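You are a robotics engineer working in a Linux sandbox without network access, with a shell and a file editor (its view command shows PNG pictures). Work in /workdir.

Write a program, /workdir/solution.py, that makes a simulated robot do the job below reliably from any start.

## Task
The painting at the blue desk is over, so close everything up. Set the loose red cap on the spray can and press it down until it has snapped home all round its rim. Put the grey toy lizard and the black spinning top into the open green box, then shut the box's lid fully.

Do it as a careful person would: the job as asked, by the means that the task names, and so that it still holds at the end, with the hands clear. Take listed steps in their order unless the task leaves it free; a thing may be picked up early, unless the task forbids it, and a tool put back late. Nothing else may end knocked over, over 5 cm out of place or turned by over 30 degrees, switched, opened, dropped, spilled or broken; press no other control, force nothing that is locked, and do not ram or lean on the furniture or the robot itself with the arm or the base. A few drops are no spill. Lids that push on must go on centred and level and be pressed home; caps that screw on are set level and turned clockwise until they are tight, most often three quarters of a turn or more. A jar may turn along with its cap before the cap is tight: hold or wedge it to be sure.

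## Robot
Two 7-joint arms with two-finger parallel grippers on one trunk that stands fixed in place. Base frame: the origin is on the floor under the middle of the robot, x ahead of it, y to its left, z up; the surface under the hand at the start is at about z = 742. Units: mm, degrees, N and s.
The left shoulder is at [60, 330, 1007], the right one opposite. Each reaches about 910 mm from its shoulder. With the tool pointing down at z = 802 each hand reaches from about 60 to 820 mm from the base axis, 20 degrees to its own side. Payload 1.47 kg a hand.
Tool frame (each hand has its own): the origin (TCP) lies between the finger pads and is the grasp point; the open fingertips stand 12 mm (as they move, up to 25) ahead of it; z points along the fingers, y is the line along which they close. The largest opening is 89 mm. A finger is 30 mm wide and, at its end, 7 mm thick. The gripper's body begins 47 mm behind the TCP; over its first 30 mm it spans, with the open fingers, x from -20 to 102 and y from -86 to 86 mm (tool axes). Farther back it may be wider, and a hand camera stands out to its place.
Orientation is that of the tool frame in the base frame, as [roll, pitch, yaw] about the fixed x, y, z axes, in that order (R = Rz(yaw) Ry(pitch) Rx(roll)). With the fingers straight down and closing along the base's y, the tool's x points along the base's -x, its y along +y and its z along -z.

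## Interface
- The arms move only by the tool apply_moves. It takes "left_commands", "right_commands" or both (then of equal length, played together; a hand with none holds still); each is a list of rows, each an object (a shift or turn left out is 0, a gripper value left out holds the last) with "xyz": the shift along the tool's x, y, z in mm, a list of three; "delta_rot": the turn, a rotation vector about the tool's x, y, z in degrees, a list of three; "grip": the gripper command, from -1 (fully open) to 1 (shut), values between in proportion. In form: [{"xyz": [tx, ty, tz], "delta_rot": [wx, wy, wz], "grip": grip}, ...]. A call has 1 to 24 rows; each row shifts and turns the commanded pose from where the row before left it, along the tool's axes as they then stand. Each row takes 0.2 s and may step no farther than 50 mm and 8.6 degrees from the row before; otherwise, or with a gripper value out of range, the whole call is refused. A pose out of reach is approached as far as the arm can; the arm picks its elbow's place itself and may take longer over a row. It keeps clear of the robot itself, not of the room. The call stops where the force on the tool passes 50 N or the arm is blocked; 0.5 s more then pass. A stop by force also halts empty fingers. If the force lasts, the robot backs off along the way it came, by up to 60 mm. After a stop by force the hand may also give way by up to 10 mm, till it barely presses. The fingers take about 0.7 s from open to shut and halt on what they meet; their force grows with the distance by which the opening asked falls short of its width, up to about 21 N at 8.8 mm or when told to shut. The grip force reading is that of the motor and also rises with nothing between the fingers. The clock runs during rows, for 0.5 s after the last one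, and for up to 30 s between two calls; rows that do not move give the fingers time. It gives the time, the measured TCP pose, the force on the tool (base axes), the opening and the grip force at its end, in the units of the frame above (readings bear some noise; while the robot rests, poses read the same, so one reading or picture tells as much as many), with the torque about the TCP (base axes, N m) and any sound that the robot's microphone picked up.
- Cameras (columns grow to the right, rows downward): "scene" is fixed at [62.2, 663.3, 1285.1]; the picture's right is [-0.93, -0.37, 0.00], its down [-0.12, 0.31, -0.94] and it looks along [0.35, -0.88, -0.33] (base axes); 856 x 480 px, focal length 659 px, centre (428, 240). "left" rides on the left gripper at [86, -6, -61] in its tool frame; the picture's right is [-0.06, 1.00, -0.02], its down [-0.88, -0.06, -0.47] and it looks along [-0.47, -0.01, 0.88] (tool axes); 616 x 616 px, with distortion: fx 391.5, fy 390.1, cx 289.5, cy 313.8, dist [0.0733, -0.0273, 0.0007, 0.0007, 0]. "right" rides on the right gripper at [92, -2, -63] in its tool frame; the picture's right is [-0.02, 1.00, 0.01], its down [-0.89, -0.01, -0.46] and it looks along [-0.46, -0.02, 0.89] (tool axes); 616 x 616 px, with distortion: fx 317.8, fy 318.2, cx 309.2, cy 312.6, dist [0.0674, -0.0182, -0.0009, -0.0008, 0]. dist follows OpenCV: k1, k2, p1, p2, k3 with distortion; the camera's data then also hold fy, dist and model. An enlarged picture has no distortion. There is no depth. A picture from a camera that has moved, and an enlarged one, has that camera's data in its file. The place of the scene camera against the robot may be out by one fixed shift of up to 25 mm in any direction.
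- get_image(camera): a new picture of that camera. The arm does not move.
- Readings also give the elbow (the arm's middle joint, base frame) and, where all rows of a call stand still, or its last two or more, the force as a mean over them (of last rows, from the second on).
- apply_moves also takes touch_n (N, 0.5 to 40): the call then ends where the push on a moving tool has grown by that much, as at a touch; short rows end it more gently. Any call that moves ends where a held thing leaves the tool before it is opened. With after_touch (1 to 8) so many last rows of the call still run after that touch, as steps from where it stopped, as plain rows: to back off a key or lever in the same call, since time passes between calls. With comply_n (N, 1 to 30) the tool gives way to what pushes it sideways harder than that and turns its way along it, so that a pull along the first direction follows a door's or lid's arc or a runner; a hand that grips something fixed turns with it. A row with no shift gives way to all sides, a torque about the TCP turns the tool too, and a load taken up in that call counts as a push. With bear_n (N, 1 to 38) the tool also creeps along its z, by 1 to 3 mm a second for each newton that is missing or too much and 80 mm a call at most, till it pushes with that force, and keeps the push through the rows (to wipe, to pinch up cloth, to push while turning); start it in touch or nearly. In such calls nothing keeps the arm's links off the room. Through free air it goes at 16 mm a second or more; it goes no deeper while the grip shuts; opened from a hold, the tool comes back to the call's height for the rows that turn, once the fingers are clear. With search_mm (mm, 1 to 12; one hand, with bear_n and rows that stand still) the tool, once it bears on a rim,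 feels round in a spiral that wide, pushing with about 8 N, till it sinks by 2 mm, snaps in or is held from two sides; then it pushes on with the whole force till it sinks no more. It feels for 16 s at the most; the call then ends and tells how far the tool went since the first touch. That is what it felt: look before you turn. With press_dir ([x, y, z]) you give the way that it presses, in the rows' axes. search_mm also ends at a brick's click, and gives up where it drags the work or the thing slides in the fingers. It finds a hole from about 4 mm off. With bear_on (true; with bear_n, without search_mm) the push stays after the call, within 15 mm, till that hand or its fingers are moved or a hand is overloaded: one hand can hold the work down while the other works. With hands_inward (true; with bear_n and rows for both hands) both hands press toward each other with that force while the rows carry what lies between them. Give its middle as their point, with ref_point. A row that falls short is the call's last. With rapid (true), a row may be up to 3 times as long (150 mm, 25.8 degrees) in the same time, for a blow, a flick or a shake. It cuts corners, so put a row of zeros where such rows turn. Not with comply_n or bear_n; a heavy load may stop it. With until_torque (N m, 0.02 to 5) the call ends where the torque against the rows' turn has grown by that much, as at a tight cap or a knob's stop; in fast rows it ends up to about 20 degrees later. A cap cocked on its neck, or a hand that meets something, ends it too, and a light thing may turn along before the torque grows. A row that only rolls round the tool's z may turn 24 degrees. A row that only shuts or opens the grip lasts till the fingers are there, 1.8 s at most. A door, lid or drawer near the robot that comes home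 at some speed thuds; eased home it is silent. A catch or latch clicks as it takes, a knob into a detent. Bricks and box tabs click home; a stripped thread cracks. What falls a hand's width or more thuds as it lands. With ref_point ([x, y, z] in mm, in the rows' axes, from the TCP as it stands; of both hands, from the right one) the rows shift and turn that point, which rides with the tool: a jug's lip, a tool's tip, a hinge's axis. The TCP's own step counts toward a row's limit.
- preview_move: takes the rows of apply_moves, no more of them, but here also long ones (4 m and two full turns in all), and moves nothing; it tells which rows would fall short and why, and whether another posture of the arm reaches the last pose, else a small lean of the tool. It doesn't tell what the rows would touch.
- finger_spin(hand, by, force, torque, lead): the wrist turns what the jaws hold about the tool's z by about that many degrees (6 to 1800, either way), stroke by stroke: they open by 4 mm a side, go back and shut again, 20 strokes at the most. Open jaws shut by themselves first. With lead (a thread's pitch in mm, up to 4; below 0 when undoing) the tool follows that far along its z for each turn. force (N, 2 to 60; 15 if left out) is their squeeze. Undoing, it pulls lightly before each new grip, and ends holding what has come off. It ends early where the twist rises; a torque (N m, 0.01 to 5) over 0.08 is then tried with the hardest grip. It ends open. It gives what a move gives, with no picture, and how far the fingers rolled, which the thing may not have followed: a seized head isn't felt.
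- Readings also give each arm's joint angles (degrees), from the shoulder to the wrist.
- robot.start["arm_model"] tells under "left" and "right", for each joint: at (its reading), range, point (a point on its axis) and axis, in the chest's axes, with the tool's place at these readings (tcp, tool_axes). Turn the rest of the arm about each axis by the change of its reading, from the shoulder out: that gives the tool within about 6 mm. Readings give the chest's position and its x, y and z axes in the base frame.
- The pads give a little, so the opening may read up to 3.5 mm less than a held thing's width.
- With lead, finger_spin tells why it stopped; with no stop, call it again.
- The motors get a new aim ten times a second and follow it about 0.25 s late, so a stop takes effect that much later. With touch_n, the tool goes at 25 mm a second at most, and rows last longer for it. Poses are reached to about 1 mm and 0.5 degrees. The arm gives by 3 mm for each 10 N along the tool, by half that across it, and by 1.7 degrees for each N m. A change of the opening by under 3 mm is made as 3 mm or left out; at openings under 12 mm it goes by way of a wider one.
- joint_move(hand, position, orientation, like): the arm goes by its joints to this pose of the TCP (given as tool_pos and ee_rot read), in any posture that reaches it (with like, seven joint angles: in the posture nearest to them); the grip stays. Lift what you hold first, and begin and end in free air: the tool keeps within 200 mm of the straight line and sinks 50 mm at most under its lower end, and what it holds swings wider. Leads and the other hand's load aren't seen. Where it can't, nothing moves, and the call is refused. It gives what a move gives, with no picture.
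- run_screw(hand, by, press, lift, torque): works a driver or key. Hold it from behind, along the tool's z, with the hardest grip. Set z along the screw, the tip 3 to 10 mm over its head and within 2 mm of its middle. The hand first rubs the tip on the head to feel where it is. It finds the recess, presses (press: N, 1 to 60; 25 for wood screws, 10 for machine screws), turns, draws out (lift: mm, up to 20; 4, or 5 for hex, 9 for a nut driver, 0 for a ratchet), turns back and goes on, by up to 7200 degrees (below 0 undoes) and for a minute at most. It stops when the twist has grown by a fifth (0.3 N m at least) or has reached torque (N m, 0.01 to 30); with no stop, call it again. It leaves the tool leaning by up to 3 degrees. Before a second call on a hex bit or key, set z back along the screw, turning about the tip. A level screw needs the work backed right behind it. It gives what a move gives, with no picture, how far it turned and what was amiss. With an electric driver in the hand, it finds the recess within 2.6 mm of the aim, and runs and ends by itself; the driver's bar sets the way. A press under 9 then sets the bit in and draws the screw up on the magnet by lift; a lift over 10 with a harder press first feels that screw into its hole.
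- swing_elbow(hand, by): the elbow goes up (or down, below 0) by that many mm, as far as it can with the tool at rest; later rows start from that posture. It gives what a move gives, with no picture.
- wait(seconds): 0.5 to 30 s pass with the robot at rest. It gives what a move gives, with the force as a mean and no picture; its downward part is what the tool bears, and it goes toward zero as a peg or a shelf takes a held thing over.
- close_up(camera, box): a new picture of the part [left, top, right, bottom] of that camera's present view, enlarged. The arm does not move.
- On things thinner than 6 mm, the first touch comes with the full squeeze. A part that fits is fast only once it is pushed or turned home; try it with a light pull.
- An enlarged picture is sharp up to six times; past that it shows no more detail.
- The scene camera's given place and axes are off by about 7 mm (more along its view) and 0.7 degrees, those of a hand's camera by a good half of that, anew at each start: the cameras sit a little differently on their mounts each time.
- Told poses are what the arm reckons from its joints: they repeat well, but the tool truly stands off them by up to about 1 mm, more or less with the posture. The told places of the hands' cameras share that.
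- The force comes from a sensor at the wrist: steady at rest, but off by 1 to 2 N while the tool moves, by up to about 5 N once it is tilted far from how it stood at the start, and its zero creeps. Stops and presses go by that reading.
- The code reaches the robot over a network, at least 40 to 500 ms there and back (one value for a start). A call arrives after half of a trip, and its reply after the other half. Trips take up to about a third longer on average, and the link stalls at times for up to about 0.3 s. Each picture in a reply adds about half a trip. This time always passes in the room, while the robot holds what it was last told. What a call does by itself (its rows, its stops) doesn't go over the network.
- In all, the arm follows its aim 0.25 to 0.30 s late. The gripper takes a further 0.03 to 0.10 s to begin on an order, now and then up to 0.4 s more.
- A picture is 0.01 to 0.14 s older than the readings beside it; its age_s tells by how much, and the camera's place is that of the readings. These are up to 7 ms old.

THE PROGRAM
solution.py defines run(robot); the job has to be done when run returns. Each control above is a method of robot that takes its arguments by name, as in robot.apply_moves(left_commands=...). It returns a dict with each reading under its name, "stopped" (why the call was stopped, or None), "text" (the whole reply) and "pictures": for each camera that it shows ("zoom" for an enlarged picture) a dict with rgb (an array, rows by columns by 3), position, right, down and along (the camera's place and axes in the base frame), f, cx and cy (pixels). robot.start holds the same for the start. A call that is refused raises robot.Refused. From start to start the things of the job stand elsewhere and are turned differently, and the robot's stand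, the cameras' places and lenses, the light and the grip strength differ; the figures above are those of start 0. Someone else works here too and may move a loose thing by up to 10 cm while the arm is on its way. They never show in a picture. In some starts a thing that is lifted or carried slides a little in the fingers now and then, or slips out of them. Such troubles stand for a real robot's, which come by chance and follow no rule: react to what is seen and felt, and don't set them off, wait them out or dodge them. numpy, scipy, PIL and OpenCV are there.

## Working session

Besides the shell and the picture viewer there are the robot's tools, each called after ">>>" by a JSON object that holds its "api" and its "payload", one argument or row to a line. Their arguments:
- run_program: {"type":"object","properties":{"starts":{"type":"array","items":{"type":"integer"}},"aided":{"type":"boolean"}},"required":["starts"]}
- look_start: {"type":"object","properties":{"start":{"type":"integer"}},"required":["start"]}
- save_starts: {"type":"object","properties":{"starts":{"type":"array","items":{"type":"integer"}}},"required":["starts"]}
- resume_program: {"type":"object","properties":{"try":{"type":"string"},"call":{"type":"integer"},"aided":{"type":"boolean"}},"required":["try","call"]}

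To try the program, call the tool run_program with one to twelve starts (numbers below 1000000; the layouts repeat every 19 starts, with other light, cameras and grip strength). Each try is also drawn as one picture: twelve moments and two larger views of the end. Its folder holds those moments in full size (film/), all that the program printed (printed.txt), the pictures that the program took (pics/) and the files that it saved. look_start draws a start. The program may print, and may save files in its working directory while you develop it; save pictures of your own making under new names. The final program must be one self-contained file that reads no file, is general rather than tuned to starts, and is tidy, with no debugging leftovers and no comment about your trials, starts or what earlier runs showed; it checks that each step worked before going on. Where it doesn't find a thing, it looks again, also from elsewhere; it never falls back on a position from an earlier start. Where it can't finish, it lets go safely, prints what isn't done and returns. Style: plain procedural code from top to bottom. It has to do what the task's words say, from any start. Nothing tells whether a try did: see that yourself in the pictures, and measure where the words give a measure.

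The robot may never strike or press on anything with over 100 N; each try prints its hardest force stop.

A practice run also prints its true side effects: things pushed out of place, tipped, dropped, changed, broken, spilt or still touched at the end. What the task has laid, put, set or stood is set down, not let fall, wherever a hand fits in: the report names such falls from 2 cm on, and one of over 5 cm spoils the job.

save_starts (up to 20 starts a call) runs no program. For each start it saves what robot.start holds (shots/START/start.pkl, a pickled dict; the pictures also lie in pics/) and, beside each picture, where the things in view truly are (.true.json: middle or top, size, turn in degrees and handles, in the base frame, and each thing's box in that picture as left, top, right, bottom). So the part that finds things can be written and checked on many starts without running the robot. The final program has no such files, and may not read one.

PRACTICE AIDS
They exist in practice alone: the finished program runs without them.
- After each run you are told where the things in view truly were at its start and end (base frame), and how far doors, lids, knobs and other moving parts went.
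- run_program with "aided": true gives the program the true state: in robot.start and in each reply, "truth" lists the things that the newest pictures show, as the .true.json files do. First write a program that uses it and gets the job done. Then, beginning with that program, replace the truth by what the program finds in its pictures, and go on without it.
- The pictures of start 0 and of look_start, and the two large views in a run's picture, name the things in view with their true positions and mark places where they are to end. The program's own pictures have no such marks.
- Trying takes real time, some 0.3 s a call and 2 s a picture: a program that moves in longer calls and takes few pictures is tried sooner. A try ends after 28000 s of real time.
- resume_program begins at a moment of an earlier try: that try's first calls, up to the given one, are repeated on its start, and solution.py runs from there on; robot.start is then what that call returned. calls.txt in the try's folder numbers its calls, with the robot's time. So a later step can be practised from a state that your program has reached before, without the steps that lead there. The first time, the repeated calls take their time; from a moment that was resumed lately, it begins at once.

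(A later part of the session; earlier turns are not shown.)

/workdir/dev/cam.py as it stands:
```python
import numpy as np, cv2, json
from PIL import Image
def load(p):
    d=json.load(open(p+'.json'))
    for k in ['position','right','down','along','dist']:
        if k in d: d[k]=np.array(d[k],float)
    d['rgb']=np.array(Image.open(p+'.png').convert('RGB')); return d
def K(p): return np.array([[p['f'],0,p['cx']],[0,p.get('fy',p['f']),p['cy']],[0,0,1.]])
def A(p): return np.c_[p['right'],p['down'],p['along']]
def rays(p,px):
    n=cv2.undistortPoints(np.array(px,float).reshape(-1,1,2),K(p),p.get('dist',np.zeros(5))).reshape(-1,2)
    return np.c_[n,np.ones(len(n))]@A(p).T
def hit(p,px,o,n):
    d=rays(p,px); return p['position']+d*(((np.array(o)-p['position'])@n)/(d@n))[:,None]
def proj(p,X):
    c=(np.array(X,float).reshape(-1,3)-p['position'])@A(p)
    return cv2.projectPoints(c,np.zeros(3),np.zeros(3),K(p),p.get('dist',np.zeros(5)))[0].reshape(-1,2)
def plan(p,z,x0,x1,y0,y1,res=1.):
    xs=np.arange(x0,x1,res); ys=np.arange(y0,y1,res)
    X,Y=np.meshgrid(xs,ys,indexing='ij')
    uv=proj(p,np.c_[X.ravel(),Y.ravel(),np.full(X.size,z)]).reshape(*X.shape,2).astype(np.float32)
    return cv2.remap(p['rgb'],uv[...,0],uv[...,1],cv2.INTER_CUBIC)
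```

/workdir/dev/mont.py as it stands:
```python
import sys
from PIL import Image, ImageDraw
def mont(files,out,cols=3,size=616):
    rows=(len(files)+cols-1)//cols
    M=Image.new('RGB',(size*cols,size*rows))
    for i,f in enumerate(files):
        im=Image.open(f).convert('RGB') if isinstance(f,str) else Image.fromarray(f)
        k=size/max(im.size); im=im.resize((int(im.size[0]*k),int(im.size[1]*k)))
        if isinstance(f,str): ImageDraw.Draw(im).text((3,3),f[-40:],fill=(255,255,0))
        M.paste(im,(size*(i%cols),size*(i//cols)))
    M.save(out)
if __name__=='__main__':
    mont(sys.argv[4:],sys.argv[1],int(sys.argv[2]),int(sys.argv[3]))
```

```bash
cd /workdir; cat src/c_camera.py src/c_shapes.py src/c_things.py src/z_dbg.py
```

```text
# ---------------------------------------------------------------- the hand cameras

def view_of(picture, pose, mount):
    """A picture, taken with the hand at pose, with its camera's data and its edges."""
    lens = np.array([[picture['f'], 0, picture['cx']],
                     [0, picture.get('fy', picture['f']), picture['cy']], [0, 0, 1]], float)
    rgb = np.ascontiguousarray(picture['rgb'], np.uint8)
    view = SimpleNamespace(
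        rgb=rgb, edges=edges_of(rgb), pose=pose, lens=lens,
        dist=np.array(picture.get('dist', np.zeros(5)), float),
        told_place=np.array(picture['position'], float),
        told_axes=np.column_stack([picture[name] for name in ('right', 'down', 'along')]))
    return remount(view, mount)


def remount(view, mount):
    """Correct a camera's told data by a shift in its own axes and a turn about the TCP."""
    turn = cv2.Rodrigues(view.told_axes @ np.radians(mount[3:]))[0]
    tcp = view.pose[:3]
    view.place = tcp + turn @ (view.told_place + view.told_axes @ mount[:3] - tcp)
    view.axes = turn @ view.told_axes
    return view


def project(view, points):
    """The pixels (column, row) at which points are seen."""
    local = (points - view.place) @ view.axes
    depth = np.maximum(local[..., 2], 1.0)
    x, y = local[..., 0] / depth, local[..., 1] / depth
    k1, k2, p1, p2, k3 = view.dist
    rr = np.minimum(x * x + y * y, 2.5)
    bulge = 1 + rr * (k1 + rr * (k2 + rr * k3)) + np.clip(2 * (p1 * y + p2 * x), -0.1, 0.1)
    return np.stack([view.lens[0, 0] * (x * bulge + p2 * rr) + view.lens[0, 2],
                     view.lens[1, 1] * (y * bulge + p1 * rr) + view.lens[1, 2]], -1)


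def unit(vectors):
    return vectors / (np.linalg.norm(vectors, axis=-1, keepdims=True) + 1e-12)


def fit(misses, guess, spread, coarse, tries=1):
    """The values that bring most misses under a pixel, beginning with those under coarse.
    spread tells how far each value is likely to lie from the guess."""
    ways = np.diag(spread)[np.nonzero(spread)]
    shifts = np.random.default_rng(0).normal(0, 0.6, (tries, len(ways)))
    shifts[0] = 0
    for shift, scale in product(shifts, np.r_[np.geomspace(coarse, 1, 9), 1, 1, 1]):
        values = guess + shift @ ways
        now = misses(values) / scale
        slopes = np.array([misses(values + way / 1e4) / scale - now for way in ways]) * 1e4
        slopes[:, np.any(np.abs(slopes) > 300 / scale, axis=0)] = 0  # lost their edge
        pull = slopes * 4 / (1 + now ** 2) ** 2
        shift -= np.linalg.solve(pull @ slopes.T + np.eye(len(ways)), pull @ now + shift)
    return max(guess + shifts @ ways, key=lambda values: np.exp(-misses(values) ** 2).sum())


def edges_of(rgb):
    """A search tree of the picture's edge points, by place and direction."""
    shade = cv2.GaussianBlur(np.sqrt(np.float32(rgb) + 25), (0, 0), 1.1)
    slope = cv2.Sobel(shade, -1, 1, 0) + 1j * cv2.Sobel(shade, -1, 0, 1)
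    slope = np.sqrt((slope ** 2).sum(2))
    steep, across = np.abs(slope), np.exp(1j * np.angle(slope))
    grid, step = np.indices(steep.shape), np.array([across.imag, across.real])
    before, after, far_before, far_after = (
        ndimage.map_coordinates(steep, grid + s * step, order=1, cval=99) for s in (-1, 1, -3, 3))
    crest = (steep > before) & (steep > after)
    crest &= steep - np.minimum(far_before, far_after) > 2.5 * np.percentile(steep, 25)
    chains = ndimage.label(crest, np.ones((3, 3)))[0]
    crest &= np.bincount(chains.ravel())[chains] > 10
    rows, columns = grid + step * (after - before) / (4 * steep - 2 * (after + before) + 1e-9)
    return cKDTree(edge_keys(columns + 1j * rows, across)[crest])


def edge_keys(pixel, across):
    return np.stack([pixel.real, pixel.imag, 5 * (across ** 2).real, 5 * (across ** 2).imag], -1)


def gaps(view, dashes):
    """Pixels from each dash (a pair of points) to the nearest edge that runs like it."""
    ends = project(view, dashes) @ [1, 1j]
    middle, across = ends.mean(-1), 1j * np.exp(1j * np.angle(ends[..., 1] - ends[..., 0]))
    far, which = view.edges.query(edge_keys(middle, across), distance_upper_bound=6)
    nearest = view.edges.data[which % view.edges.n, :2] @ [1, 1j]
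    return np.where(far < 6, ((nearest - middle) / across).real, 99)


def dashed(start, end, count):
    line = np.linspace(start, end, count + 1)
    return np.stack([line[:-1], line[1:]], 1)


def likeness(view, dashes, blur):
    """The share of an outline's dashes that lie on edges, give or take blur pixels."""
    return np.exp(-(gaps(view, dashes) / blur) ** 2).mean(-1)


def lattice(low, high, step):
    """Points that fill the block between two corners."""
    lines = [np.arange(a, b + 1e-6, apart) for a, b, apart in np.broadcast(low, high, step)]
    return np.stack(np.meshgrid(*lines, indexing='ij'), -1).reshape(-1, len(low))


def find_mount(views):
    """Where a camera truly sits, from where it sees the pads of its wide open fingers."""
    y = FULL_OPENING / 2
    pad = np.r_[dashed((-15, y, 8), (-15, y, -22), 6), dashed((14.3, y, 8), (14.3, y, -22), 6),
                dashed((-11, y, 12), (11, y, 12), 6), dashed((-11, y, -25.2), (11, y, -25.2), 4),
                dashed((15, y + 7.2, 10), (15, y + 7.2, 3), 3)]
    pads = [(v, v.pose[:3] + np.r_[pad, pad * [1, -1, 1]] @ axes_of(v.pose).T) for v in views]

    def misses(mount):
        return np.concatenate([gaps(remount(view, mount), dashes) for view, dashes in pads])

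    shifts = lattice([-14, -14, -18], [14, 14, 18], 1) * [1, 1, 1.5]
    score = sum(likeness(view, dashes - (shifts @ view.told_axes.T)[:, None, None], 3)
                for view, dashes in pads[::2])
    mounts = [fit(misses, np.r_[shift, 0, 0, 0], [3, 3, 3, 0.2, 0.2, 0.2], 3)
              for shift in shifts[np.argsort(-score)[:8]]]
    mount = max(mounts, key=lambda m: np.mean(np.abs(misses(m)) < 1))
    if np.mean(np.abs(misses(mount)) < 1) < 0.3:
        raise Trouble('a hand camera does not show its fingers')
    return mount


# ---------------------------------------------------------------- fitting shapes to pictures
# A thing is [x, y, z, lean_x, lean_y, yaw, scale]: how a model of it stands in the room.

def upright(place, yaw=0.0, scale=1.0):
    return np.r_[place, 0, 0, yaw, scale]


def placed(thing, points):
    return thing[:3] + thing[6] * np.dot(points, FINGERS_DOWN @ axes_of(thing).T)


def relative(thing, points):
    return (points - thing[:3]) @ axes_of(thing) @ FINGERS_DOWN / thing[6]


def ring(radius, height, angles=range(0, 360, 20)):
    return np.array([[radius * heading(a + side) + height * UP for side in (-1, 1)] for a in angles])


def fit_outline(views, outline, guess, spread, mount=None, tries=4):
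    """Fit a thing to the views' edges; give it and the share of it that each view shows.
    outline(eye) gives the model's dashes as seen from there. Given the camera's mount,
    the turn of that is put right along with the thing."""
    dashes = [outline(relative(guess, view.place)) for view in views]

    def misses(values):
        if mount is not None:
            mount[3:] = values[7:]
            for view in views:
                remount(view, mount)
        return [gaps(view, placed(values[:7], shown)) for view, shown in zip(views, dashes)]

    if mount is not None:
        guess, spread = np.r_[guess, mount[3:]], np.r_[spread, 0.3, 0.3, 0.2]
    values = fit(lambda v: np.concatenate(misses(v)), guess, spread, 4, tries)
    return values[:7], np.array([np.mean(np.abs(miss) < 1.5) for miss in misses(values)])


def seek_outline(views, outline, guesses, shifts, spread, mount=None):
    """Try each guess at each shift, fit the likeliest, and give the best fit."""
    score = np.array([sum(likeness(view, shifts[:, None, None] + placed(
        guess, outline(relative(guess, view.place))[::2]), 3) for view in views)
        for guess in guesses])
    fits = []
    for _ in range(5):
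        guess, shift = np.unravel_index(score.argmax(), score.shape)
        fits.append(fit_outline(views, outline, shifted(guesses[guess], shifts[shift]), spread,
                                tries=1))
        score[guess, np.linalg.norm(shifts - shifts[shift], axis=1) < 7] = 0
    best, _ = max(fits, key=lambda found: found[1].sum())
    return fit_outline(views, outline, best, spread, mount, 8)


def seen_in(view, image, points):
    """What an image of the view holds at these points; zero beyond its borders."""
    pixels = np.moveaxis(project(view, points)[..., ::-1], -1, 0)
    return ndimage.map_coordinates(np.float32(image), pixels, order=0)


def coloured(view, channel):
    """Where red or green clearly outweighs the other two colours."""
    rgb = cv2.GaussianBlur(np.float32(view.rgb), (0, 0), 1)
    return 0.83 * rgb[..., channel] - 12 > np.delete(rgb, channel, 2).max(2)


def most_coloured(views, channel, places, body):
    """The one of these places round which the points of body show the colour most."""
    score = sum(seen_in(view, coloured(view, channel), places[:, None] + body).mean(1)
                for view in views)
    near = np.linalg.norm(places - places[score.argmax()], axis=1) < 40
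    return places[near & (score >= 0.95 * score.max())].mean(0)


# ---------------------------------------------------------------- finding the things
# The models of the cap and the can are in units of their diameter, the others in mm.

CAP_HEIGHT, CAN_HEIGHT, CAN_SEAT = 0.78, 2.7, 2.23
AROUND = np.array([heading(angle) for angle in range(0, 360, 10)])
CAP = np.concatenate([radius * AROUND + height * UP for radius, height in (
    (0.495, 0), (0.487, 0.69), (0.481, 0.72), (0.464, 0.746), (0.438, 0.764), (0.407, 0.77),
    (0.2, 0.78))])


BEADS = np.array([(25.6, -0.5, -2.2, 7.8), (13.6, -3.9, 0.2, 7.9), (3.3, -3.5, -1, 7.3),
                  (-7.1, 0.7, -1.5, 6.2), (-17.7, 3.9, -2.8, 5.8), (-28.8, 3, -3.6, 5.2)])
LEGS = (14.9, -7.1)


def cap_outline(eye):
    rays = CAP - eye
    ahead, *sideways = np.linalg.svd(rays.mean(0)[None])[2]
    flat = rays @ np.transpose(sideways) / (rays @ ahead)[:, None] * np.linalg.norm(eye)
    hull = cv2.convexHull(np.float32(flat), returnPoints=False)[:, 0]
    return np.concatenate([dashed(CAP[a], CAP[b], int(12 * np.linalg.norm(flat[a] - flat[b]) + 0.7))
                           for a, b in zip(hull, np.roll(hull, 1))])


def lizard_outline(eye):
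    """The lizard is a row of beads with two rods for legs; its x points to the head."""
    sideways = np.linalg.svd([eye])[2][1:]
    flank = 2.6 * unit(np.cross(eye, [0, 1, 0]))
    dashes = np.concatenate(
        [centre + ring(radius, 0, range(0, 360, 24))[..., :2] @ sideways for *centre, radius in BEADS]
        + [dashed((x, -19, -2), (x, 19, -2), 12) + side * flank for x in LEGS for side in (-1, 1)])
    apart = np.linalg.norm((dashes[:, :1] - BEADS[:, :3]) @ sideways.T, axis=2)
    return dashes[np.all(apart > BEADS[:, 3] - 0.1, axis=1)]


def can_outline(eye):
    facing = bearing(eye)
    half = np.degrees(np.arccos(min(0.49 / np.hypot(*eye[:2]), 1)))
    dashes = [ring(*at) for at in ((0.475, 2.225), (0.383, 2.355), (0.243, 2.49), (0.125, 2.66))]
    if half > 45:
        dashes += [ring(0.49, height, facing + np.linspace(-half, half, 8)) for height in (0.05, 1.98)]
        dashes += [dashed(0.2 * UP, 2 * UP, 12) + 0.49 * heading(facing + s * half) for s in (-1, 1)]
    return np.concatenate(dashes)


def box_outline(eye):
    """The box's x points to its hinge. Its rim slopes down toward the front."""
    outer, inner = (np.array([(front, -side, low), (28, -side, 118), (back, -side, 118),
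                              (back, side, 118), (28, side, 118), (front, side, low),
                              (front, -side, low)])
                    for front, back, side, low in ((-56.2, 51.2, 78.7, 65), (-53.6, 48.7, 75.1, 66.6)))
    dashes = [dashed(rim[k], rim[k + 1], count)
              for rim in (outer, inner) for k, count in enumerate((8, 2, 8, 2, 8, 8))]
    for ends, faces_eye in (([0, 2], eye[1] < -85), ([2, 3], eye[0] > 60),
                            ([3, 5], eye[1] > 85), ([5, 6], eye[0] < -60)):
        if faces_eye:
            tops, feet = outer[ends], outer[ends] * [1, 1, 0]
            dashes += [dashed(*feet, 10), dashed(tops[0], feet[0], 4), dashed(tops[1], feet[1], 4)]
    return np.concatenate(dashes)


def top_outline(eye):
    """The top is a disc round the origin, with a stem and a small foot below it."""
    facing, side = bearing(eye), 1 if eye[2] > 0 else -1
    under = np.concatenate([ring(11, -39.5, range(0, 360, 45))] + [
        dashed(-10 * UP, -34 * UP, 4) + 4.6 * heading(facing + turn) for turn in (-90, 90)])
    crossing = under[:, 0] + (eye - under[:, 0]) * under[:, 0, 2:] / (under[:, 0, 2:] - eye[2])
    shown = (np.linalg.norm(crossing, axis=1) > 27) | (side < 0)
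    return np.r_[ring(24.3, 3.2 * side, range(0, 360, 10)),
                 ring(24.3, -3.2 * side, facing + np.linspace(-75, 75, 12)), under[shown]]


def search_cap(views, places, mount):
    place = most_coloured(views, RED, places, 45 * CAP[::7] + 8 * UP)
    guesses = [upright(place, 0, diameter) for diameter in (60, 64, 68, 72)]
    shifts = lattice([-15, -15, -18], [15, 15, 18], 3)
    return seek_outline(views, cap_outline, guesses, shifts, [3, 3, 4, 0, 0, 0, 3], mount)


def search_can(views, places, diameter):
    """The red band under the can's dome narrows the search."""
    score = 0
    for view in views:
        band = places + diameter * (0.5 * unit((view.place - places) * [1, 1, 0]) + 2.1 * UP)
        score = score + seen_in(view, ndimage.maximum_filter(coloured(view, RED), 21), band)
    guesses = [upright(places.mean(0) + rise * UP, 0, diameter) for rise in (-5, 0, 5)]
    shifts = places[score >= score.max() / 3] - places.mean(0)
    return seek_outline(views, can_outline, guesses, shifts, [4, 4, 4, 0, 0, 0, 1])


def search_box(views, places, mount):
    place = most_coloured(views, GREEN, places, lattice([-45, -75, 10], [45, 75, 70], 30))
    guesses = [upright(place, yaw, 1.01) for yaw in range(-30, 31, 4)]
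    shifts = lattice([-36, -36, 0], [36, 36, 0], 3)
    return seek_outline(views, box_outline, guesses, shifts, [4, 4, 1, 0, 0, 3, 0.03], mount)


def search_top(views, low, high, desk, fallen):
    """It stands on its foot; once fallen, it may also lie on its disc or on both its rims."""
    guesses = [upright([0, 0, desk + 44])]
    if fallen:
        guesses += [np.r_[0, 0, desk + 4, 180, 0, 0, 1]]
        guesses += [np.r_[0, 0, desk + 24, 71 * heading(a)[:2], 0, 1] for a in range(0, 360, 15)]
    shifts = lattice([*low, 0], [*high, 0], 4)
    return seek_outline(views, top_outline, guesses, shifts, [4, 4, 3, 6 * fallen, 6 * fallen, 0, 0])


def lizard_stencil(yaw, flip, step):
    """The lizard from above, as plan_of would show it: a row of beads with two pairs of legs."""
    grid = lattice([-48, -48], [48, 48], step)
    along, across = (grid @ np.c_[heading(yaw), flip * heading(yaw + 90)][:2]).T
    beads = [np.hypot(along - x, across - y) - radius for x, y, _, radius in BEADS]
    legs = [np.maximum(np.abs(along - x) - 2.7, np.abs(across) - 19.7) for x in LEGS]
    outside = np.min(beads + legs, 0).reshape(96 // step + 1, -1)
    return np.float32(np.clip(0.5 - outside / 2.5, 0, 1)), np.float32(outside < 7)


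def plan_of(view, low, high, height, step):
    """The picture's red light, laid out flat at that height: grey is bright in it, blue is not."""
    points = lattice([*low, height], [*high, height], step)
    points = points.reshape(len(np.unique(points[:, 0])), -1, 3)
    red = cv2.GaussianBlur(np.log(np.float32(view.rgb[..., RED]) + 20), (0, 0), 0.7 * step)
    return cv2.remap(red - red.mean(), np.float32(project(view, points)), None, cv2.INTER_LINEAR)


def match_lizard(views, low, high, height, step, turns):
    """The place and turn at which the stencil correlates best with the views."""
    plans = [plan_of(view, np.subtract(low, 48), np.add(high, 48), height, step) for view in views]
    best = (None, np.array([-9.0]))
    for yaw, flip in turns:
        body, near = lizard_stencil(yaw, flip, step)
        near /= near.sum()
        body = (body - body[near > 0].mean()) / body[near > 0].std() * near
        scores = []
        for plan in plans:
            alike, mean, square = (cv2.matchTemplate(image, weights, cv2.TM_CCORR) for image, weights
                                   in ((plan, body), (plan, near), (plan ** 2, near)))
            scores.append(alike / np.sqrt(np.abs(square - mean ** 2) + 0.003))
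        total = np.sum(np.maximum(scores, 0) ** 2, 0)
        row, column = np.unravel_index(total.argmax(), total.shape)
        if best[0] is None or total.max() > np.sum(np.maximum(best[1], 0) ** 2):
            place = np.r_[np.add(low, step * np.array([row, column])), height]
            lizard = np.r_[place, 90 * (1 - flip) * heading(yaw)[:2], yaw, 1]
            best = lizard, np.array(scores)[:, row, column]
    return best


def search_lizard(views, low, high, height):
    """It lies on its belly or on its back. The black one is darker than the desk: no match."""
    rough, _ = match_lizard(views, low, high, height, 2, product(range(0, 360, 10), (1, -1)))
    turns = product(rough[5] + np.r_[-10:11:2, 170:191:2], (1, -1))
    return match_lizard(views, rough[:2] - 12, rough[:2] + 12, height, 1, turns)


def bare_desk(view):
    """Where a picture shows the blue desk, leaving out the hand's wide open fingers."""
    red, green, blue = cv2.split(np.log(cv2.GaussianBlur(np.float32(view.rgb), (0, 0), 1.5) + 15))
    grey, desk = np.percentile(blue - red, [35, 85])
    bare = (blue - red > 0.65 * grey + 0.35 * desk) & (green - red < 0.45)
    bare &= green > np.median(green[bare]) - 0.7
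    tips = [(15, 0, 16), (-15, -41, 12), (-15, 41, 12), (0, 0, -35)]
    (_, high), (left, _), (right, _), (_, low) = np.int32(
        project(view, view.pose[:3] + tips @ axes_of(view.pose).T))
    bare[high:, :left] = bare[high:, right:] = bare[low:] = False
    patches = ndimage.label(ndimage.binary_opening(bare, np.ones((5, 5))))[0]
    return (patches > 0) & (np.bincount(patches.ravel())[patches] > bare.sum() / 6)


def floor_covered(view, box):
    """The area in square cm over which grey things hide the box's green floor."""
    red, green, blue = cv2.split(cv2.GaussianBlur(np.float32(view.rgb), (0, 0), 1))
    greenness = (green - (red + blue) / 2) / (green + 10)
    floor = seen_in(view, greenness, placed(box, lattice([-48, -70, 6], [44, 70, 6], 1)))
    return np.sum(floor < 0.5 * np.percentile(floor, 70)) / 100


OUTLINES = {'cap': cap_outline, 'can': can_outline, 'box': box_outline,
            'lizard': lizard_outline, 'top': top_outline}


import pickle as _pk, traceback as _tb, sys as _sys
np.set_printoptions(precision=1, suppress=True, linewidth=200)
T = {}; META = []; NCALL = [0]; LOG = []
def brief(n):
    t = T.get(n)
    return t and ' '.join(str(int(x)) for x in t['centre']) + ''.join(f' {k[0]}{t[k]:g}' for k in ('tilt', 'yaw', 'now') if k in t)
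def _take(r):
    L = r.get('truth') or []
    for t in L:
        n = t['name']
        if n == 'toy lizard':
            both = [u for u in L if u['name'] == n]
            if len(both) == 2 and 'black' not in T: n = 'grey' if t['centre'][0] == max(u['centre'][0] for u in both) else 'black'
            elif 'black' in T: n = 'black' if np.linalg.norm(np.subtract(t['centre'], T['black']['centre'])) < 10 else 'grey'
            else: continue
        T[n] = t
class _Spy:
    def __init__(s, robot):
        s.r = robot; s.start = {k: v for k, v in robot.start.items() if k != 'truth'}; s.Refused = robot.Refused; _take(robot.start); s.last = {}
    def __getattr__(s, name):
        def f(**kw):
            r = getattr(s.r, name)(**kw); NCALL[0] += 1; _take(r); r.pop('truth', None)
            h = kw.get('hand') or kw.get('camera') or ('left' if 'left_commands' in kw else 'right')
            line = f'{NCALL[0]} {name} {h} '
            if h + '_tool_pos' in r and name != 'wait':
                line += f"t{r.get('clock')} {r[h+'_tool_pos']} {r[h+'_ee_rot']} w{r[h+'_grip_width']} F{r[h+'_wrist_force']} q{[int(x) for x in r[h+'_joint angles']]} e{[int(x) for x in r[h+'_elbow']]} {(r['stopped'] or '')[:40]}"
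            line += f" {r.get('heard') or ''}"
            for n in ('lid', 'spray can', 'grey', 'black', 'spinning top', 'green parts box', 'green parts box lid', 'nozzle tray', 'black tray', 'relief picture'):
                b = brief(n)
                if b != s.last.get(n): line += f' | {n}: {b}'; s.last[n] = b
            if name != 'wait' or len(line) > 20: LOG.append(line)
            return r
        return f
_run, _look, _found, _fit, _seek, _feel, _press, _clearest, _covered = run, look, found, fit_outline, seek_outline, feel, press, clearest, floor_covered
OUT = []
def print(*a):
    OUT.append(' '.join(str(x) for x in a)); LOG.append('## ' + OUT[-1])
def _who(k): return _sys._getframe(k + 1).f_code.co_name
def look(job, hand):
    v = _look(job, hand); tag = _who(2) + (':' + _sys._getframe(1).f_locals['name'] if _who(1) == 'confirm' else '')
    META.append(dict(hand=hand, tag=tag, pose=v.pose, width=job.read[hand + '_grip_width'], truth=dict(T), call=NCALL[0], mount=job.mount[hand].copy(), desk=job.desk, box=job.box, can=job.can,
                     thing=_sys._getframe(1).f_locals.get('thing')))
    return v
def found(name, thing, shares, *a):
    print('  found', name, thing, np.int32(shares * 100)); return _found(name, thing, shares, *a)
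def fit_outline(views, outline, guess, *a, **k):
    t, q = _fit(views, outline, guess, *a, **k)
    if _who(1) == 'confirm': print('  conf', _who(2), outline.__name__[:-8], (t - guess)[:3], int(q[0] * 100))
    return t, q
def seek_outline(views, outline, guesses, *a, **k):
    t, q = _seek(views, outline, guesses, *a, **k)
    if _who(1) == 'set_cap_on_can': print('  held', (t - guesses[0])[:5], int(q[0] * 100))
    return t, q
def feel(job, hand, *a, **k):
    d = _feel(job, hand, *a, **k)
    if d > 2.5: print('  feel', _who(1), round(d, 1))
    return d
def press(job, hand, *a):
    z = present(job, hand)[2]; n = len(job.heard); _press(job, hand, *a); print('  press', round(z - job.desk, 1), round(present(job, hand)[2] - z, 1), job.heard[n:])
def clearest(*a):
    g = _clearest(*a); print('  grasp', g[0], round(g[1], 1)); return g
def floor_covered(*a):
    c = _covered(*a); print('  covered', c); return c
def run(robot):
    try: _run(_Spy(robot))
    except Exception: print(_tb.format_exc()[-900:])
    finally:
        open('out.txt', 'w').write('\n'.join(OUT) + '\n'); open('log.txt', 'w').write('\n'.join(LOG) + '\n'); _pk.dump(META, open('meta.pkl', 'wb'))
```

```bash
cd /workdir; cat dev/sm.py dev/ed.py dev/data.py dev/lg.py; ls runs | tail -20; ls runs/017* | head -40
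```

```text
import sys,glob,re
for d in sorted(glob.glob('/workdir/runs/'+sys.argv[1]+'*')):
    o=[]
    for l in open(d+'/out.txt').read().split('\n'):
        w=l.split()
        if not w: continue
        n=[float(x) for x in re.findall(r'-?\d+\.?\d*',l)]
        if w[0]=='conf': o.append(w[2][:3]+w[-1]+('!' if max(map(abs,n[:3]))>2.2 else ''))
        elif w[0]=='found': o.append('F'+w[1][:3]+str(int(sorted(n[7:])[-2]))+('' if abs(n[3])+abs(n[4])<8 else '(t%d)'%(n[3]**2+n[4]**2)**.5))
        elif w[0]=='grasp': o.append('G(%d,%d y%d l%d w%d)'%(n[0],n[1],n[5],round((n[3]**2+n[4]**2)**.5),n[6]))
        elif w[0]=='feel':
            if w[1]!='press_cap_home' or not o[-1].startswith(('h','p')): o.append({'press_cap_home':'h'}.get(w[1],'f')+w[2])
        elif w[0]=='press':
            if abs(n[1])>.8 or len(w)>3: o.append('p'+''.join(w[2:]))
        elif w[0]=='covered': o.append('c%d'%n[0])
        elif w[0]=='held': o.append('held(%s)'%' '.join('%g'%x for x in n))
        else: o.append('<<'+(l[:5] if l.startswith('Done') else 'SLIP' if 'left the tool' in l else l[:150])+'>>\n  ')
    print(d.split('/')[-1],' '.join(o).strip())
def sub(f,a,b):
    f='/workdir/src/'+f; s=open(f).read(); assert s.count(a)==1,(f,a,s.count(a)); open(f,'w').write(s.replace(a,b))
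def cut(f,a,b,new=''):
    f='/workdir/src/'+f; s=open(f).read(); i=s.index(a); j=s.index(b,i) if b else len(s); open(f,'w').write(s[:i]+new+s[j:])
import sys,glob,pickle,os,json,time; sys.path.insert(0,'/workdir/dev')
import numpy as np, cv2
from cam import load
from mont import mont
np.set_printoptions(precision=1,suppress=True,linewidth=200)
def run_pics(d):
    M=pickle.load(open(d+'/meta.pkl','rb')); F=[f[:-4] for f in sorted(glob.glob(d+'/pics/*.png')) if not os.path.basename(f).startswith('000')]
    assert len(M)==len(F),(d,len(M),len(F))
    for m,f in zip(M,F): m['file']=f
    return M
DEBUG=True
for f in sorted(glob.glob('/workdir/src/[abcde]_*.py')):
    if 'truth' not in f and 'task0' not in f: exec(compile(open(f).read(),f,'exec'))
def soften(errors, scale): return np.sign(errors) * scale * np.sqrt(np.log1p((errors / scale) ** 2))
from scipy.optimize import least_squares
_C={}
def view(m,mount=np.zeros(6)):
    f=m['file']+'.view'
    if os.path.exists(f): v=pickle.load(open(f,'rb'))
    else:
        v=view_of(load(m['file']),m['pose'],mount); pickle.dump(v,open(f,'wb'))
    v.pose=true_pose(m,v); remount(v,mount); v.opening=m['width']; v.tag=m['tag']; v.truth=m['truth']; return v
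def draw(v,dashes,k=2,size=260,im=None,col=None):
    im=cv2.resize(v.rgb,None,fx=k,fy=k,interpolation=cv2.INTER_CUBIC); im=np.uint8((im/255.)**.7*255)
    q=project(v,dashes.mean(1))*k+(k-1)/2
    for a,g in zip(q,gaps(v,dashes)): cv2.circle(im,tuple(int(x*16) for x in a),20,(0,255,0) if abs(g)<1 else (255,0,255),-1,cv2.LINE_AA,4)
    c=((q.min(0)+q.max(0))/2).astype(int).clip(size,616*k-size)
    return im[c[1]-size:c[1]+size,c[0]-size:c[0]+size].copy()

def true_pose(m,v):
    st=m['file'].split('_start')[1].split('/')[0]; h=m['hand']
    if int(m['file'].split('runs/')[1][:3])>15: return m['pose']
    if (st,h) not in _C:
        S=pickle.load(open(f'/workdir/shots/{st}/start.pkl','rb')); p=S['pictures'][h]
        R=Rotation.from_euler('xyz',S[h+'_ee_rot'],degrees=True).as_matrix(); A=np.c_[p['right'],p['down'],p['along']]
        _C[st,h]=(np.subtract(S[h+'_tool_pos'],p['position'])@A,A.T@R)
    t,R=_C[st,h]
    return present(SimpleNamespace(read={h+'_tool_pos':v.told_place+v.told_axes@t,h+'_ee_rot':Rotation.from_matrix(v.told_axes@R).as_euler('xyz',degrees=True)}),h)
import sys,re
L=open(sys.argv[1]+'/log.txt').read().split('\n'); pat=sys.argv[2]; b,a=int(sys.argv[3]),int(sys.argv[4]); k=int(sys.argv[5]) if len(sys.argv)>5 else 0
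i=[j for j,l in enumerate(L) if re.search(pat,l)][k]
for l in L[max(0,i-b):i+a+1]:
    l=l.replace('apply_moves ','').replace(', ',' ').replace('get_image','img').replace('right','R').replace('left','L').replace('spinning ','').replace('green parts ','').replace('stopped in row','STOP')
    if l.split()[1:2]==['img'] and '|' not in l: continue
    print(re.sub(r' q\[.*?\] e\[.*?\]','',l)[:230])
014_start14
014_start16
014_start2
014_start3
015_start0
015_start1
015_start10
015_start11
015_start14
015_start4
015_start5
015_start6
016_start14
016_start7
017_start12
017_start13
017_start15
017_start7
017_start8
017_start9
runs/017_start12:
calls.txt
film
film.png
log.txt
meta.pkl
out.txt
pics
printed.txt
solution.py

runs/017_start13:
calls.txt
film
film.png
log.txt
meta.pkl
out.txt
pics
printed.txt
solution.py

runs/017_start15:
calls.txt
film
film.png
log.txt
meta.pkl
out.txt
pics
printed.txt
solution.py

runs/017_start7:
calls.txt
film
film.png
log.txt
meta.pkl
out.txt
```

View /workdir/runs/017_start12/film.png

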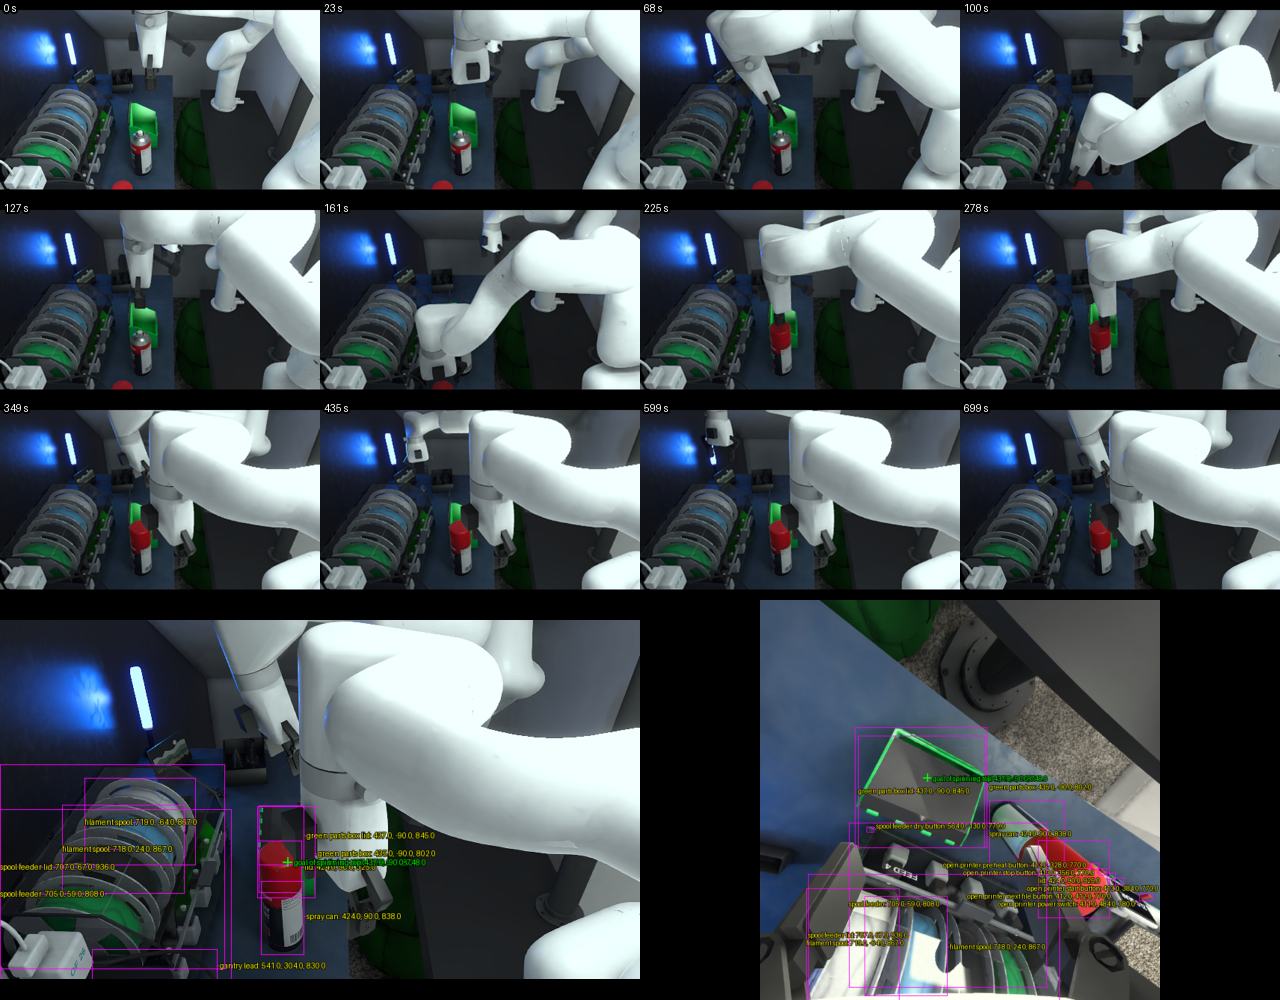

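```bash
cd /workdir/dev; python sm.py 017; python lg.py ../runs/017_start9 'left the tool' 14 2
```

```text
017_start12 Fcap100 Fcan84 G(473,212 y15 l10 w69) cap100 cap96 f17.2 <<cap_the_can: the fingers do not get round the cap>>
   Fcap100 Fcan83 G(473,212 y-15 l20 w69) cap100 cap100 f25.1 <<cap_the_can: the fingers do not get round the cap>>
   Fcap100 Fcan81 G(473,213 y105 l0 w69) cap97 cap90 cap85 can79 can43 held(0.9 0.5 -0.8 0.1 -0 94) f9.8 p-1.7snap cap88 h9.2 cap88 Fbox89 box81 c0 Fliz87 G(719,-379 y114 l0 w40) liz80 liz0 <<stow: the lizard is not where it should be>>
   Fbox86 box77 c0 Fliz89 G(690,-432 y112 l0 w40) liz78 liz72 f5.0 liz56 <<stow: the fingers have missed the lizard>>
   Fbox90 box81 c0 Fliz89 G(696,-452 y112 l0 w40) liz76 liz63 f4.1 liz57 box84 box80 c7 Fbox92 box80 c7 Ftop80 G(699,-243 y75 l10 w50) top86 top84 top74 box80 f7.6 box82 c31 Fbox92 f22.0 p-3.6click box80 <<Done:>>
017_start13 Fcap100 Fcan86 G(421,152 y0 l10 w69) cap100 cap100 cap98 can74 can47! held(-0.1 0.1 -1.4 -0.1 0.3 92) f11.2 p-6.3snap cap90 h8.8 cap93 Fbox89 box78 c0 Fliz80 G(653,-401 y92 l0 w40) liz72 liz67 f4.0 liz60 box78 f2.9 box80 c8 Fbox88 box78 c7 Ftop79 G(620,-267 y75 l10 w50) top90! top75 top61 box75 f7.4 box78 c30 Fbox89 f18.8 p-4.7click box82 <<Done:>>
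017_start15 Fcap97 Fcan83 G(371,201 y120 l10 w64) cap91 cap96 cap78 <<SLIP>>
   Fcap100 Fcan81 G(435,3 y75 l0 w65) cap88! f42.3 <<cap_the_can: the way down to the cap is blocked>>
   Fcap95 Fcan84 G(435,3 y60 l20 w65) f47.3 <<cap_the_can: the way down to the cap is blocked>>
   Fcap100 Fcan83 G(435,3 y30 l10 w65) cap67 cap42! cap29 <<cap_the_can: the cap is not where it should be>>
   Fcap97 Fcan85 G(435,2 y15 l20 w65) cap95 cap83 cap61 can72 can49 held(-0.9 0.1 -1.2 -1.8 1.6 73) f41.6 <<cap_the_can: the cap does not go down over the can>>
   Fcap97 Fcan83 G(435,3 y30 l10 w64) f23.6 <<cap_the_can: the way down to the cap is blocked>>
   Fcap100 Fcan82 G(435,3 y90 l20 w65) cap97! f57.1 <<cap_the_can: the way down to the cap is blocked>>
   <<Not done: capping the spray can; parking the left hand; putting the grey lizard into the box; putting the spinning top into the box; shutting the box>>
017_start7 Fcap100 Fcan86 G(401,129 y90 l0 w69) cap95 cap92 cap83 can83 can45 held(0.8 0.6 2.4 0.1 -0.2 79) f11.3 p-2.6snap cap95 h8.2 cap97! Fbox85 box77 c0 Fliz86 G(667,-374 y98 l0 w40) liz80! liz66 f4.4 liz56 box81 f8.2 <<stow: the way into the box is blocked>>
   <<SLIP>>
   Fbox83 box75 c11 Fbox81 box78 c11 Ftop70 G(670,-244 y75 l10 w50) top84! top75 top63 box75 f19.4 box77 c28 Fbox78 f20.0 p-5.7click box83 <<Done:>>
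017_start8 Fcap100 Fcan83 G(389,127 y105 l10 w67) cap100 cap94 cap90 can78 can44 held(-2.4 -1.2 4 0.4 -0.9 98) f10.9 p-1.7snap cap93 h9.2 cap95 Fbox74 box72 c0 Fliz87 G(672,-376 y102 l0 w40) liz79 liz71 f3.9 liz2 <<stow: the lizard is not where it should be>>
   Fbox77 box74 c0 Fliz83 G(719,-294 y102 l0 w40) liz75 liz74 f4.4 liz62 <<SLIP>>
   Fbox75 box76 c0 Fliz82(t180) G(442,-322 y154 l0 w40) liz86 liz60 liz55! box80 box74 c12 Fbox70 box75 c11 Ftop77 G(625,-254 y75 l10 w50) top84! top75 top53! box74 f6.8 box71 c33 Fbox72 f21.0 p-3.8click box77 <<Done:>>
017_start9 Fcap100 Fcan89 G(418,136 y15 l10 w61) cap100 cap100 cap98 can78 can46 held(0.3 0 -1.3 -0.1 0.1 98) f10.1 p-6.3snap cap97 h9.0 cap95 Fbox84 box82 c0 Fliz85 G(667,-371 y100 l0 w40) liz80! liz61 f6.2 liz42 <<stow: the fingers have missed the lizard>>
   Fbox90 box85 c0 Fliz83 G(671,-392 y100 l0 w40) liz76! liz71 f4.1 liz58 <<SLIP>>
   Fbox77 box86 c0 Fliz54 G(770,-515 y64 l4 w15) liz9 <<stow: the lizard is not where it should be>>
   Fbox86 box80 c0 Fliz47 G(771,-515 y64 l4 w15) liz10 <<stow: the lizard is not where it should be>>
   Fbox91 box86 c0 Fliz57 G(652,-307 y88 l0 w40) liz19 <<stow: the lizard is not where it should be>>
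   Fbox87 box85 c0 Fliz52 G(769,-514 y62 l4 w15) liz12 <<stow: the lizard is not where it should be>>
   Fbox81 box85 c0 Fliz54 G(769,-515 y62 l4 w15) liz9 <<stow: the lizard is not where it should be>>
   <<Not done: putting the grey lizard into the box; putting the spinning top into the box; shutting the box>>
244 R t361.5 [673.3 -393.7 808.8] [179.9 0.0 -79.7] w47.9 F[0.1 -0.2 0.0]  
245 R t362.6 [673.3 -392.5 809.2] [-180.0 0.0 -80.2] w47.9 F[0.0 -0.5 0.0]  
246 R t366.5 [673.7 -392.3 767.8] [-180.0 0.0 -80.2] w47.9 F[-0.1 -0.2 0.4] STOP 16 (R hand): the forc 
##   feel pick_up 4.1
247 R t367.4 [673.5 -392.0 770.2] [-180.0 0.0 -80.2] w47.9 F[-0.1 -0.2 -0.1]  
##   conf pick_up lizard [ 0.5 -1.1  1. ] 58
250 R t371.2 [673.5 -392.0 770.1] [-180.0 0.0 -80.2] w40.0 F[-0.1 -0.1 0.0]   | grey: 673 -387 750 t0 y-80
251 R t373.1 [673.9 -392.5 845.9] [-180.0 0.0 -80.2] w40.0 F[0.0 -0.2 -0.2]   | grey: 673 -387 826 t0 y-80
252 R t375.4 [597.5 -305.1 847.1] [179.8 9.8 -104.8] w40.0 F[0.2 -0.6 0.0]   | grey: 600 -296 829 t10 y-105
253 R t379.1 [373.6 -304.1 845.2] [180.0 10.3 -140.1] w40.0 F[0.0 -0.3 0.1]   | grey: 381 -298 827 t10 y-140
254 swing_elbow R t380.3 [373.7 -303.9 845.0] [180.0 10.2 -140.1] w40.0 F[0.4 -0.6 0.1]  
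255 R t382.4 [333.7 -283.3 925.1] [-177.9 22.3 -151.8] w40.0 F[0.4 -1.2 0.7]   | grey: 346 -278 910 t23 y-152
256 R t384.3 [333.8 -191.5 926.1] [-178.1 22.4 -152.1] w29.1 F[0.3 -0.9 0.9] STOP 7 (R hand): the held   | grey: 169 -327 506 t42 y-118
## stow: STOP 7 (R hand): the held thing L the tool; the commanded pose is now the measured one
257 R t386.2 [333.7 -192.7 1036.5] [-178.1 22.5 -152.1] w29.1 F[0.1 -0.7 0.9]  thud | grey: 236 -355 5 t180 y-63
258 R t387.6 [407.0 -169.3 1055.4] [-179.9 -0.3 -138.9] w29.1 F[0.3 -0.1 -0.4]  
```

```bash
cd /workdir/dev; python lg.py ../runs/017_start12 'have missed' 7 1; python lg.py ../runs/017_start9 'have missed' 7 1; python lg.py ../runs/017_start7 'into the box is blocked' 6 4; python lg.py ../runs/017_start15 'left the tool' 5 1; python lg.py ../runs/017_start8 'left the tool' 5 1
```

```text
288 R t448.2 [691.1 -433.3 768.4] [179.9 0.0 -67.9] w48.1 F[0.5 0.2 0.2] STOP 16 (R hand): the forc 
##   feel pick_up 5.0
289 R t449.1 [691.5 -433.1 771.1] [-180.0 -0.1 -67.9] w48.5 F[0.6 0.1 0.4]  
##   conf pick_up lizard [ 0.5 -0.5  0.5] 56
292 R t454.0 [691.8 -432.9 773.7] [-180.0 -0.2 -67.8] w28.1 F[0.3 0.2 5.7]   | grey: 696 -447 749 t0 y-68
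293 R t456.3 [691.6 -432.7 773.4] [179.9 -0.1 -67.9] w48.5 F[0.4 0.2 0.4]   | grey: 695 -447 749 t0 y-68
## stow: the fingers have missed the lizard
294 R t458.8 [690.3 -433.6 931.3] [179.9 -0.1 -67.9] w48.5 F[0.6 0.2 0.3]  
198 R t292.9 [670.5 -372.5 770.3] [179.7 0.0 -80.1] w48.7 F[-0.1 -0.3 0.5] STOP 16 (R hand): the forc 
##   feel pick_up 6.2
199 R t293.8 [669.1 -373.1 772.6] [179.8 0.1 -80.1] w48.7 F[-0.1 0.0 0.0]  
##   conf pick_up lizard [ 0.4 -1.1  1.1] 42
202 R t297.6 [670.4 -373.3 774.6] [180.0 0.0 -80.1] w26.9 F[-1.1 -0.2 4.0]   | grey: 673 -387 750 t0 y-80
203 R t299.9 [670.2 -373.1 774.5] [179.9 0.0 -80.1] w47.9 F[-0.2 -0.1 -0.2]   | grey: 674 -386 750 t0 y-80
## stow: the fingers have missed the lizard
204 R t302.7 [670.2 -373.7 974.8] [179.9 0.0 -80.1] w47.9 F[-0.2 -0.1 -0.3]  
##   conf put_in_box box [1.2 0.2 1.3] 81
207 R t303.4 [371.0 -108.9 826.5] [-177.9 23.0 -149.0] w40.0 F[-0.1 1.3 0.1]   | grey: 367 -112 801 t26 y-149
208 R t306.6 [376.4 -104.2 785.0] [179.9 19.0 -149.6] w40.0 F[0.0 0.8 -0.2] STOP 13 (R hand): the forc  | grey: 370 -108 760 t21 y-150
##   feel put_in_box 8.2
209 R t309.3 [351.6 -113.5 916.8] [-175.9 25.6 -147.9] w40.0 F[0.1 1.2 -0.1]   | grey: 349 -117 891 t28 y-148
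## stow: the way into the box is blocked
210 R t311.0 [356.4 -186.8 916.0] [-176.5 25.9 -148.6] w29.2 F[-0.2 1.6 0.1] STOP 7 (R hand): the held  thud | grey: 369 -149 752 t169 y-64 | box lid: 426 -117 914 n112
## back_off: STOP 7 (R hand): the held thing L the tool; the commanded pose is now the measured one
211 R t312.8 [357.2 -187.5 1031.5] [-176.4 25.8 -148.6] w29.2 F[0.0 1.2 -0.1]   | grey: 371 -147 748 t180 y-67
212 R t314.5 [347.9 -170.2 1054.7] [-180.0 0.1 -119.0] w29.2 F[0.4 0.1 0.1]  
##   conf pick_up cap [ 0.  -0.2  0.2] 78
34 L t67.5 [372.1 201.5 795.2] [-180.0 9.8 -59.6] w65.2 F[-0.1 0.4 0.1]   | lid: 372 202 780 t0 y-107
35 L t71.7 [371.7 201.6 1013.1] [180.0 9.8 -59.7] w65.2 F[-0.6 0.0 -0.4]   | lid: 372 202 998 t0 y-107
36 L t74.0 [349.1 107.4 1012.3] [-179.7 6.4 -116.1] w53.2 F[-0.6 0.0 0.0] STOP 8 (L hand): the held t thud | lid: 436 36 794 t120 y-61
## cap_the_can: STOP 8 (L hand): the held thing L the tool; the commanded pose is now the measured one
37 L t75.4 [349.0 107.8 1044.9] [-179.7 6.3 -116.0] w53.2 F[0.0 0.1 -0.1]   | lid: 435 4 780 t180 y-130 | box: 353 -111 813 t0 y-87
##   conf pick_up lizard [ 0.5 -1.   0.7] 62
242 R t338.1 [720.6 -294.3 768.7] [-179.5 -0.3 -77.7] w40.2 F[0.2 -0.4 0.0]   | grey: 724 -309 749 t0 y-78
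243 R t339.9 [721.0 -294.4 844.1] [-179.9 -0.4 -77.7] w40.2 F[-0.3 -0.1 0.0]   | grey: 724 -309 824 t0 y-78
244 R t341.7 [645.3 -309.3 844.2] [179.8 10.4 -104.7] w40.2 F[0.2 -0.1 -0.2]   | grey: 642 -320 822 t11 y-105
245 R t345.9 [396.6 -308.4 844.2] [-179.9 10.0 -139.0] w27.7 F[-0.2 -0.4 0.1] STOP 18 (R hand): the held  | grey: 429 -316 749 t180 y155
## stow: STOP 18 (R hand): the held thing L the tool; the commanded pose is now the measured one
246 R t348.3 [395.4 -309.4 1023.3] [-179.8 10.0 -138.9] w27.7 F[-0.4 0.1 -0.3]  
```

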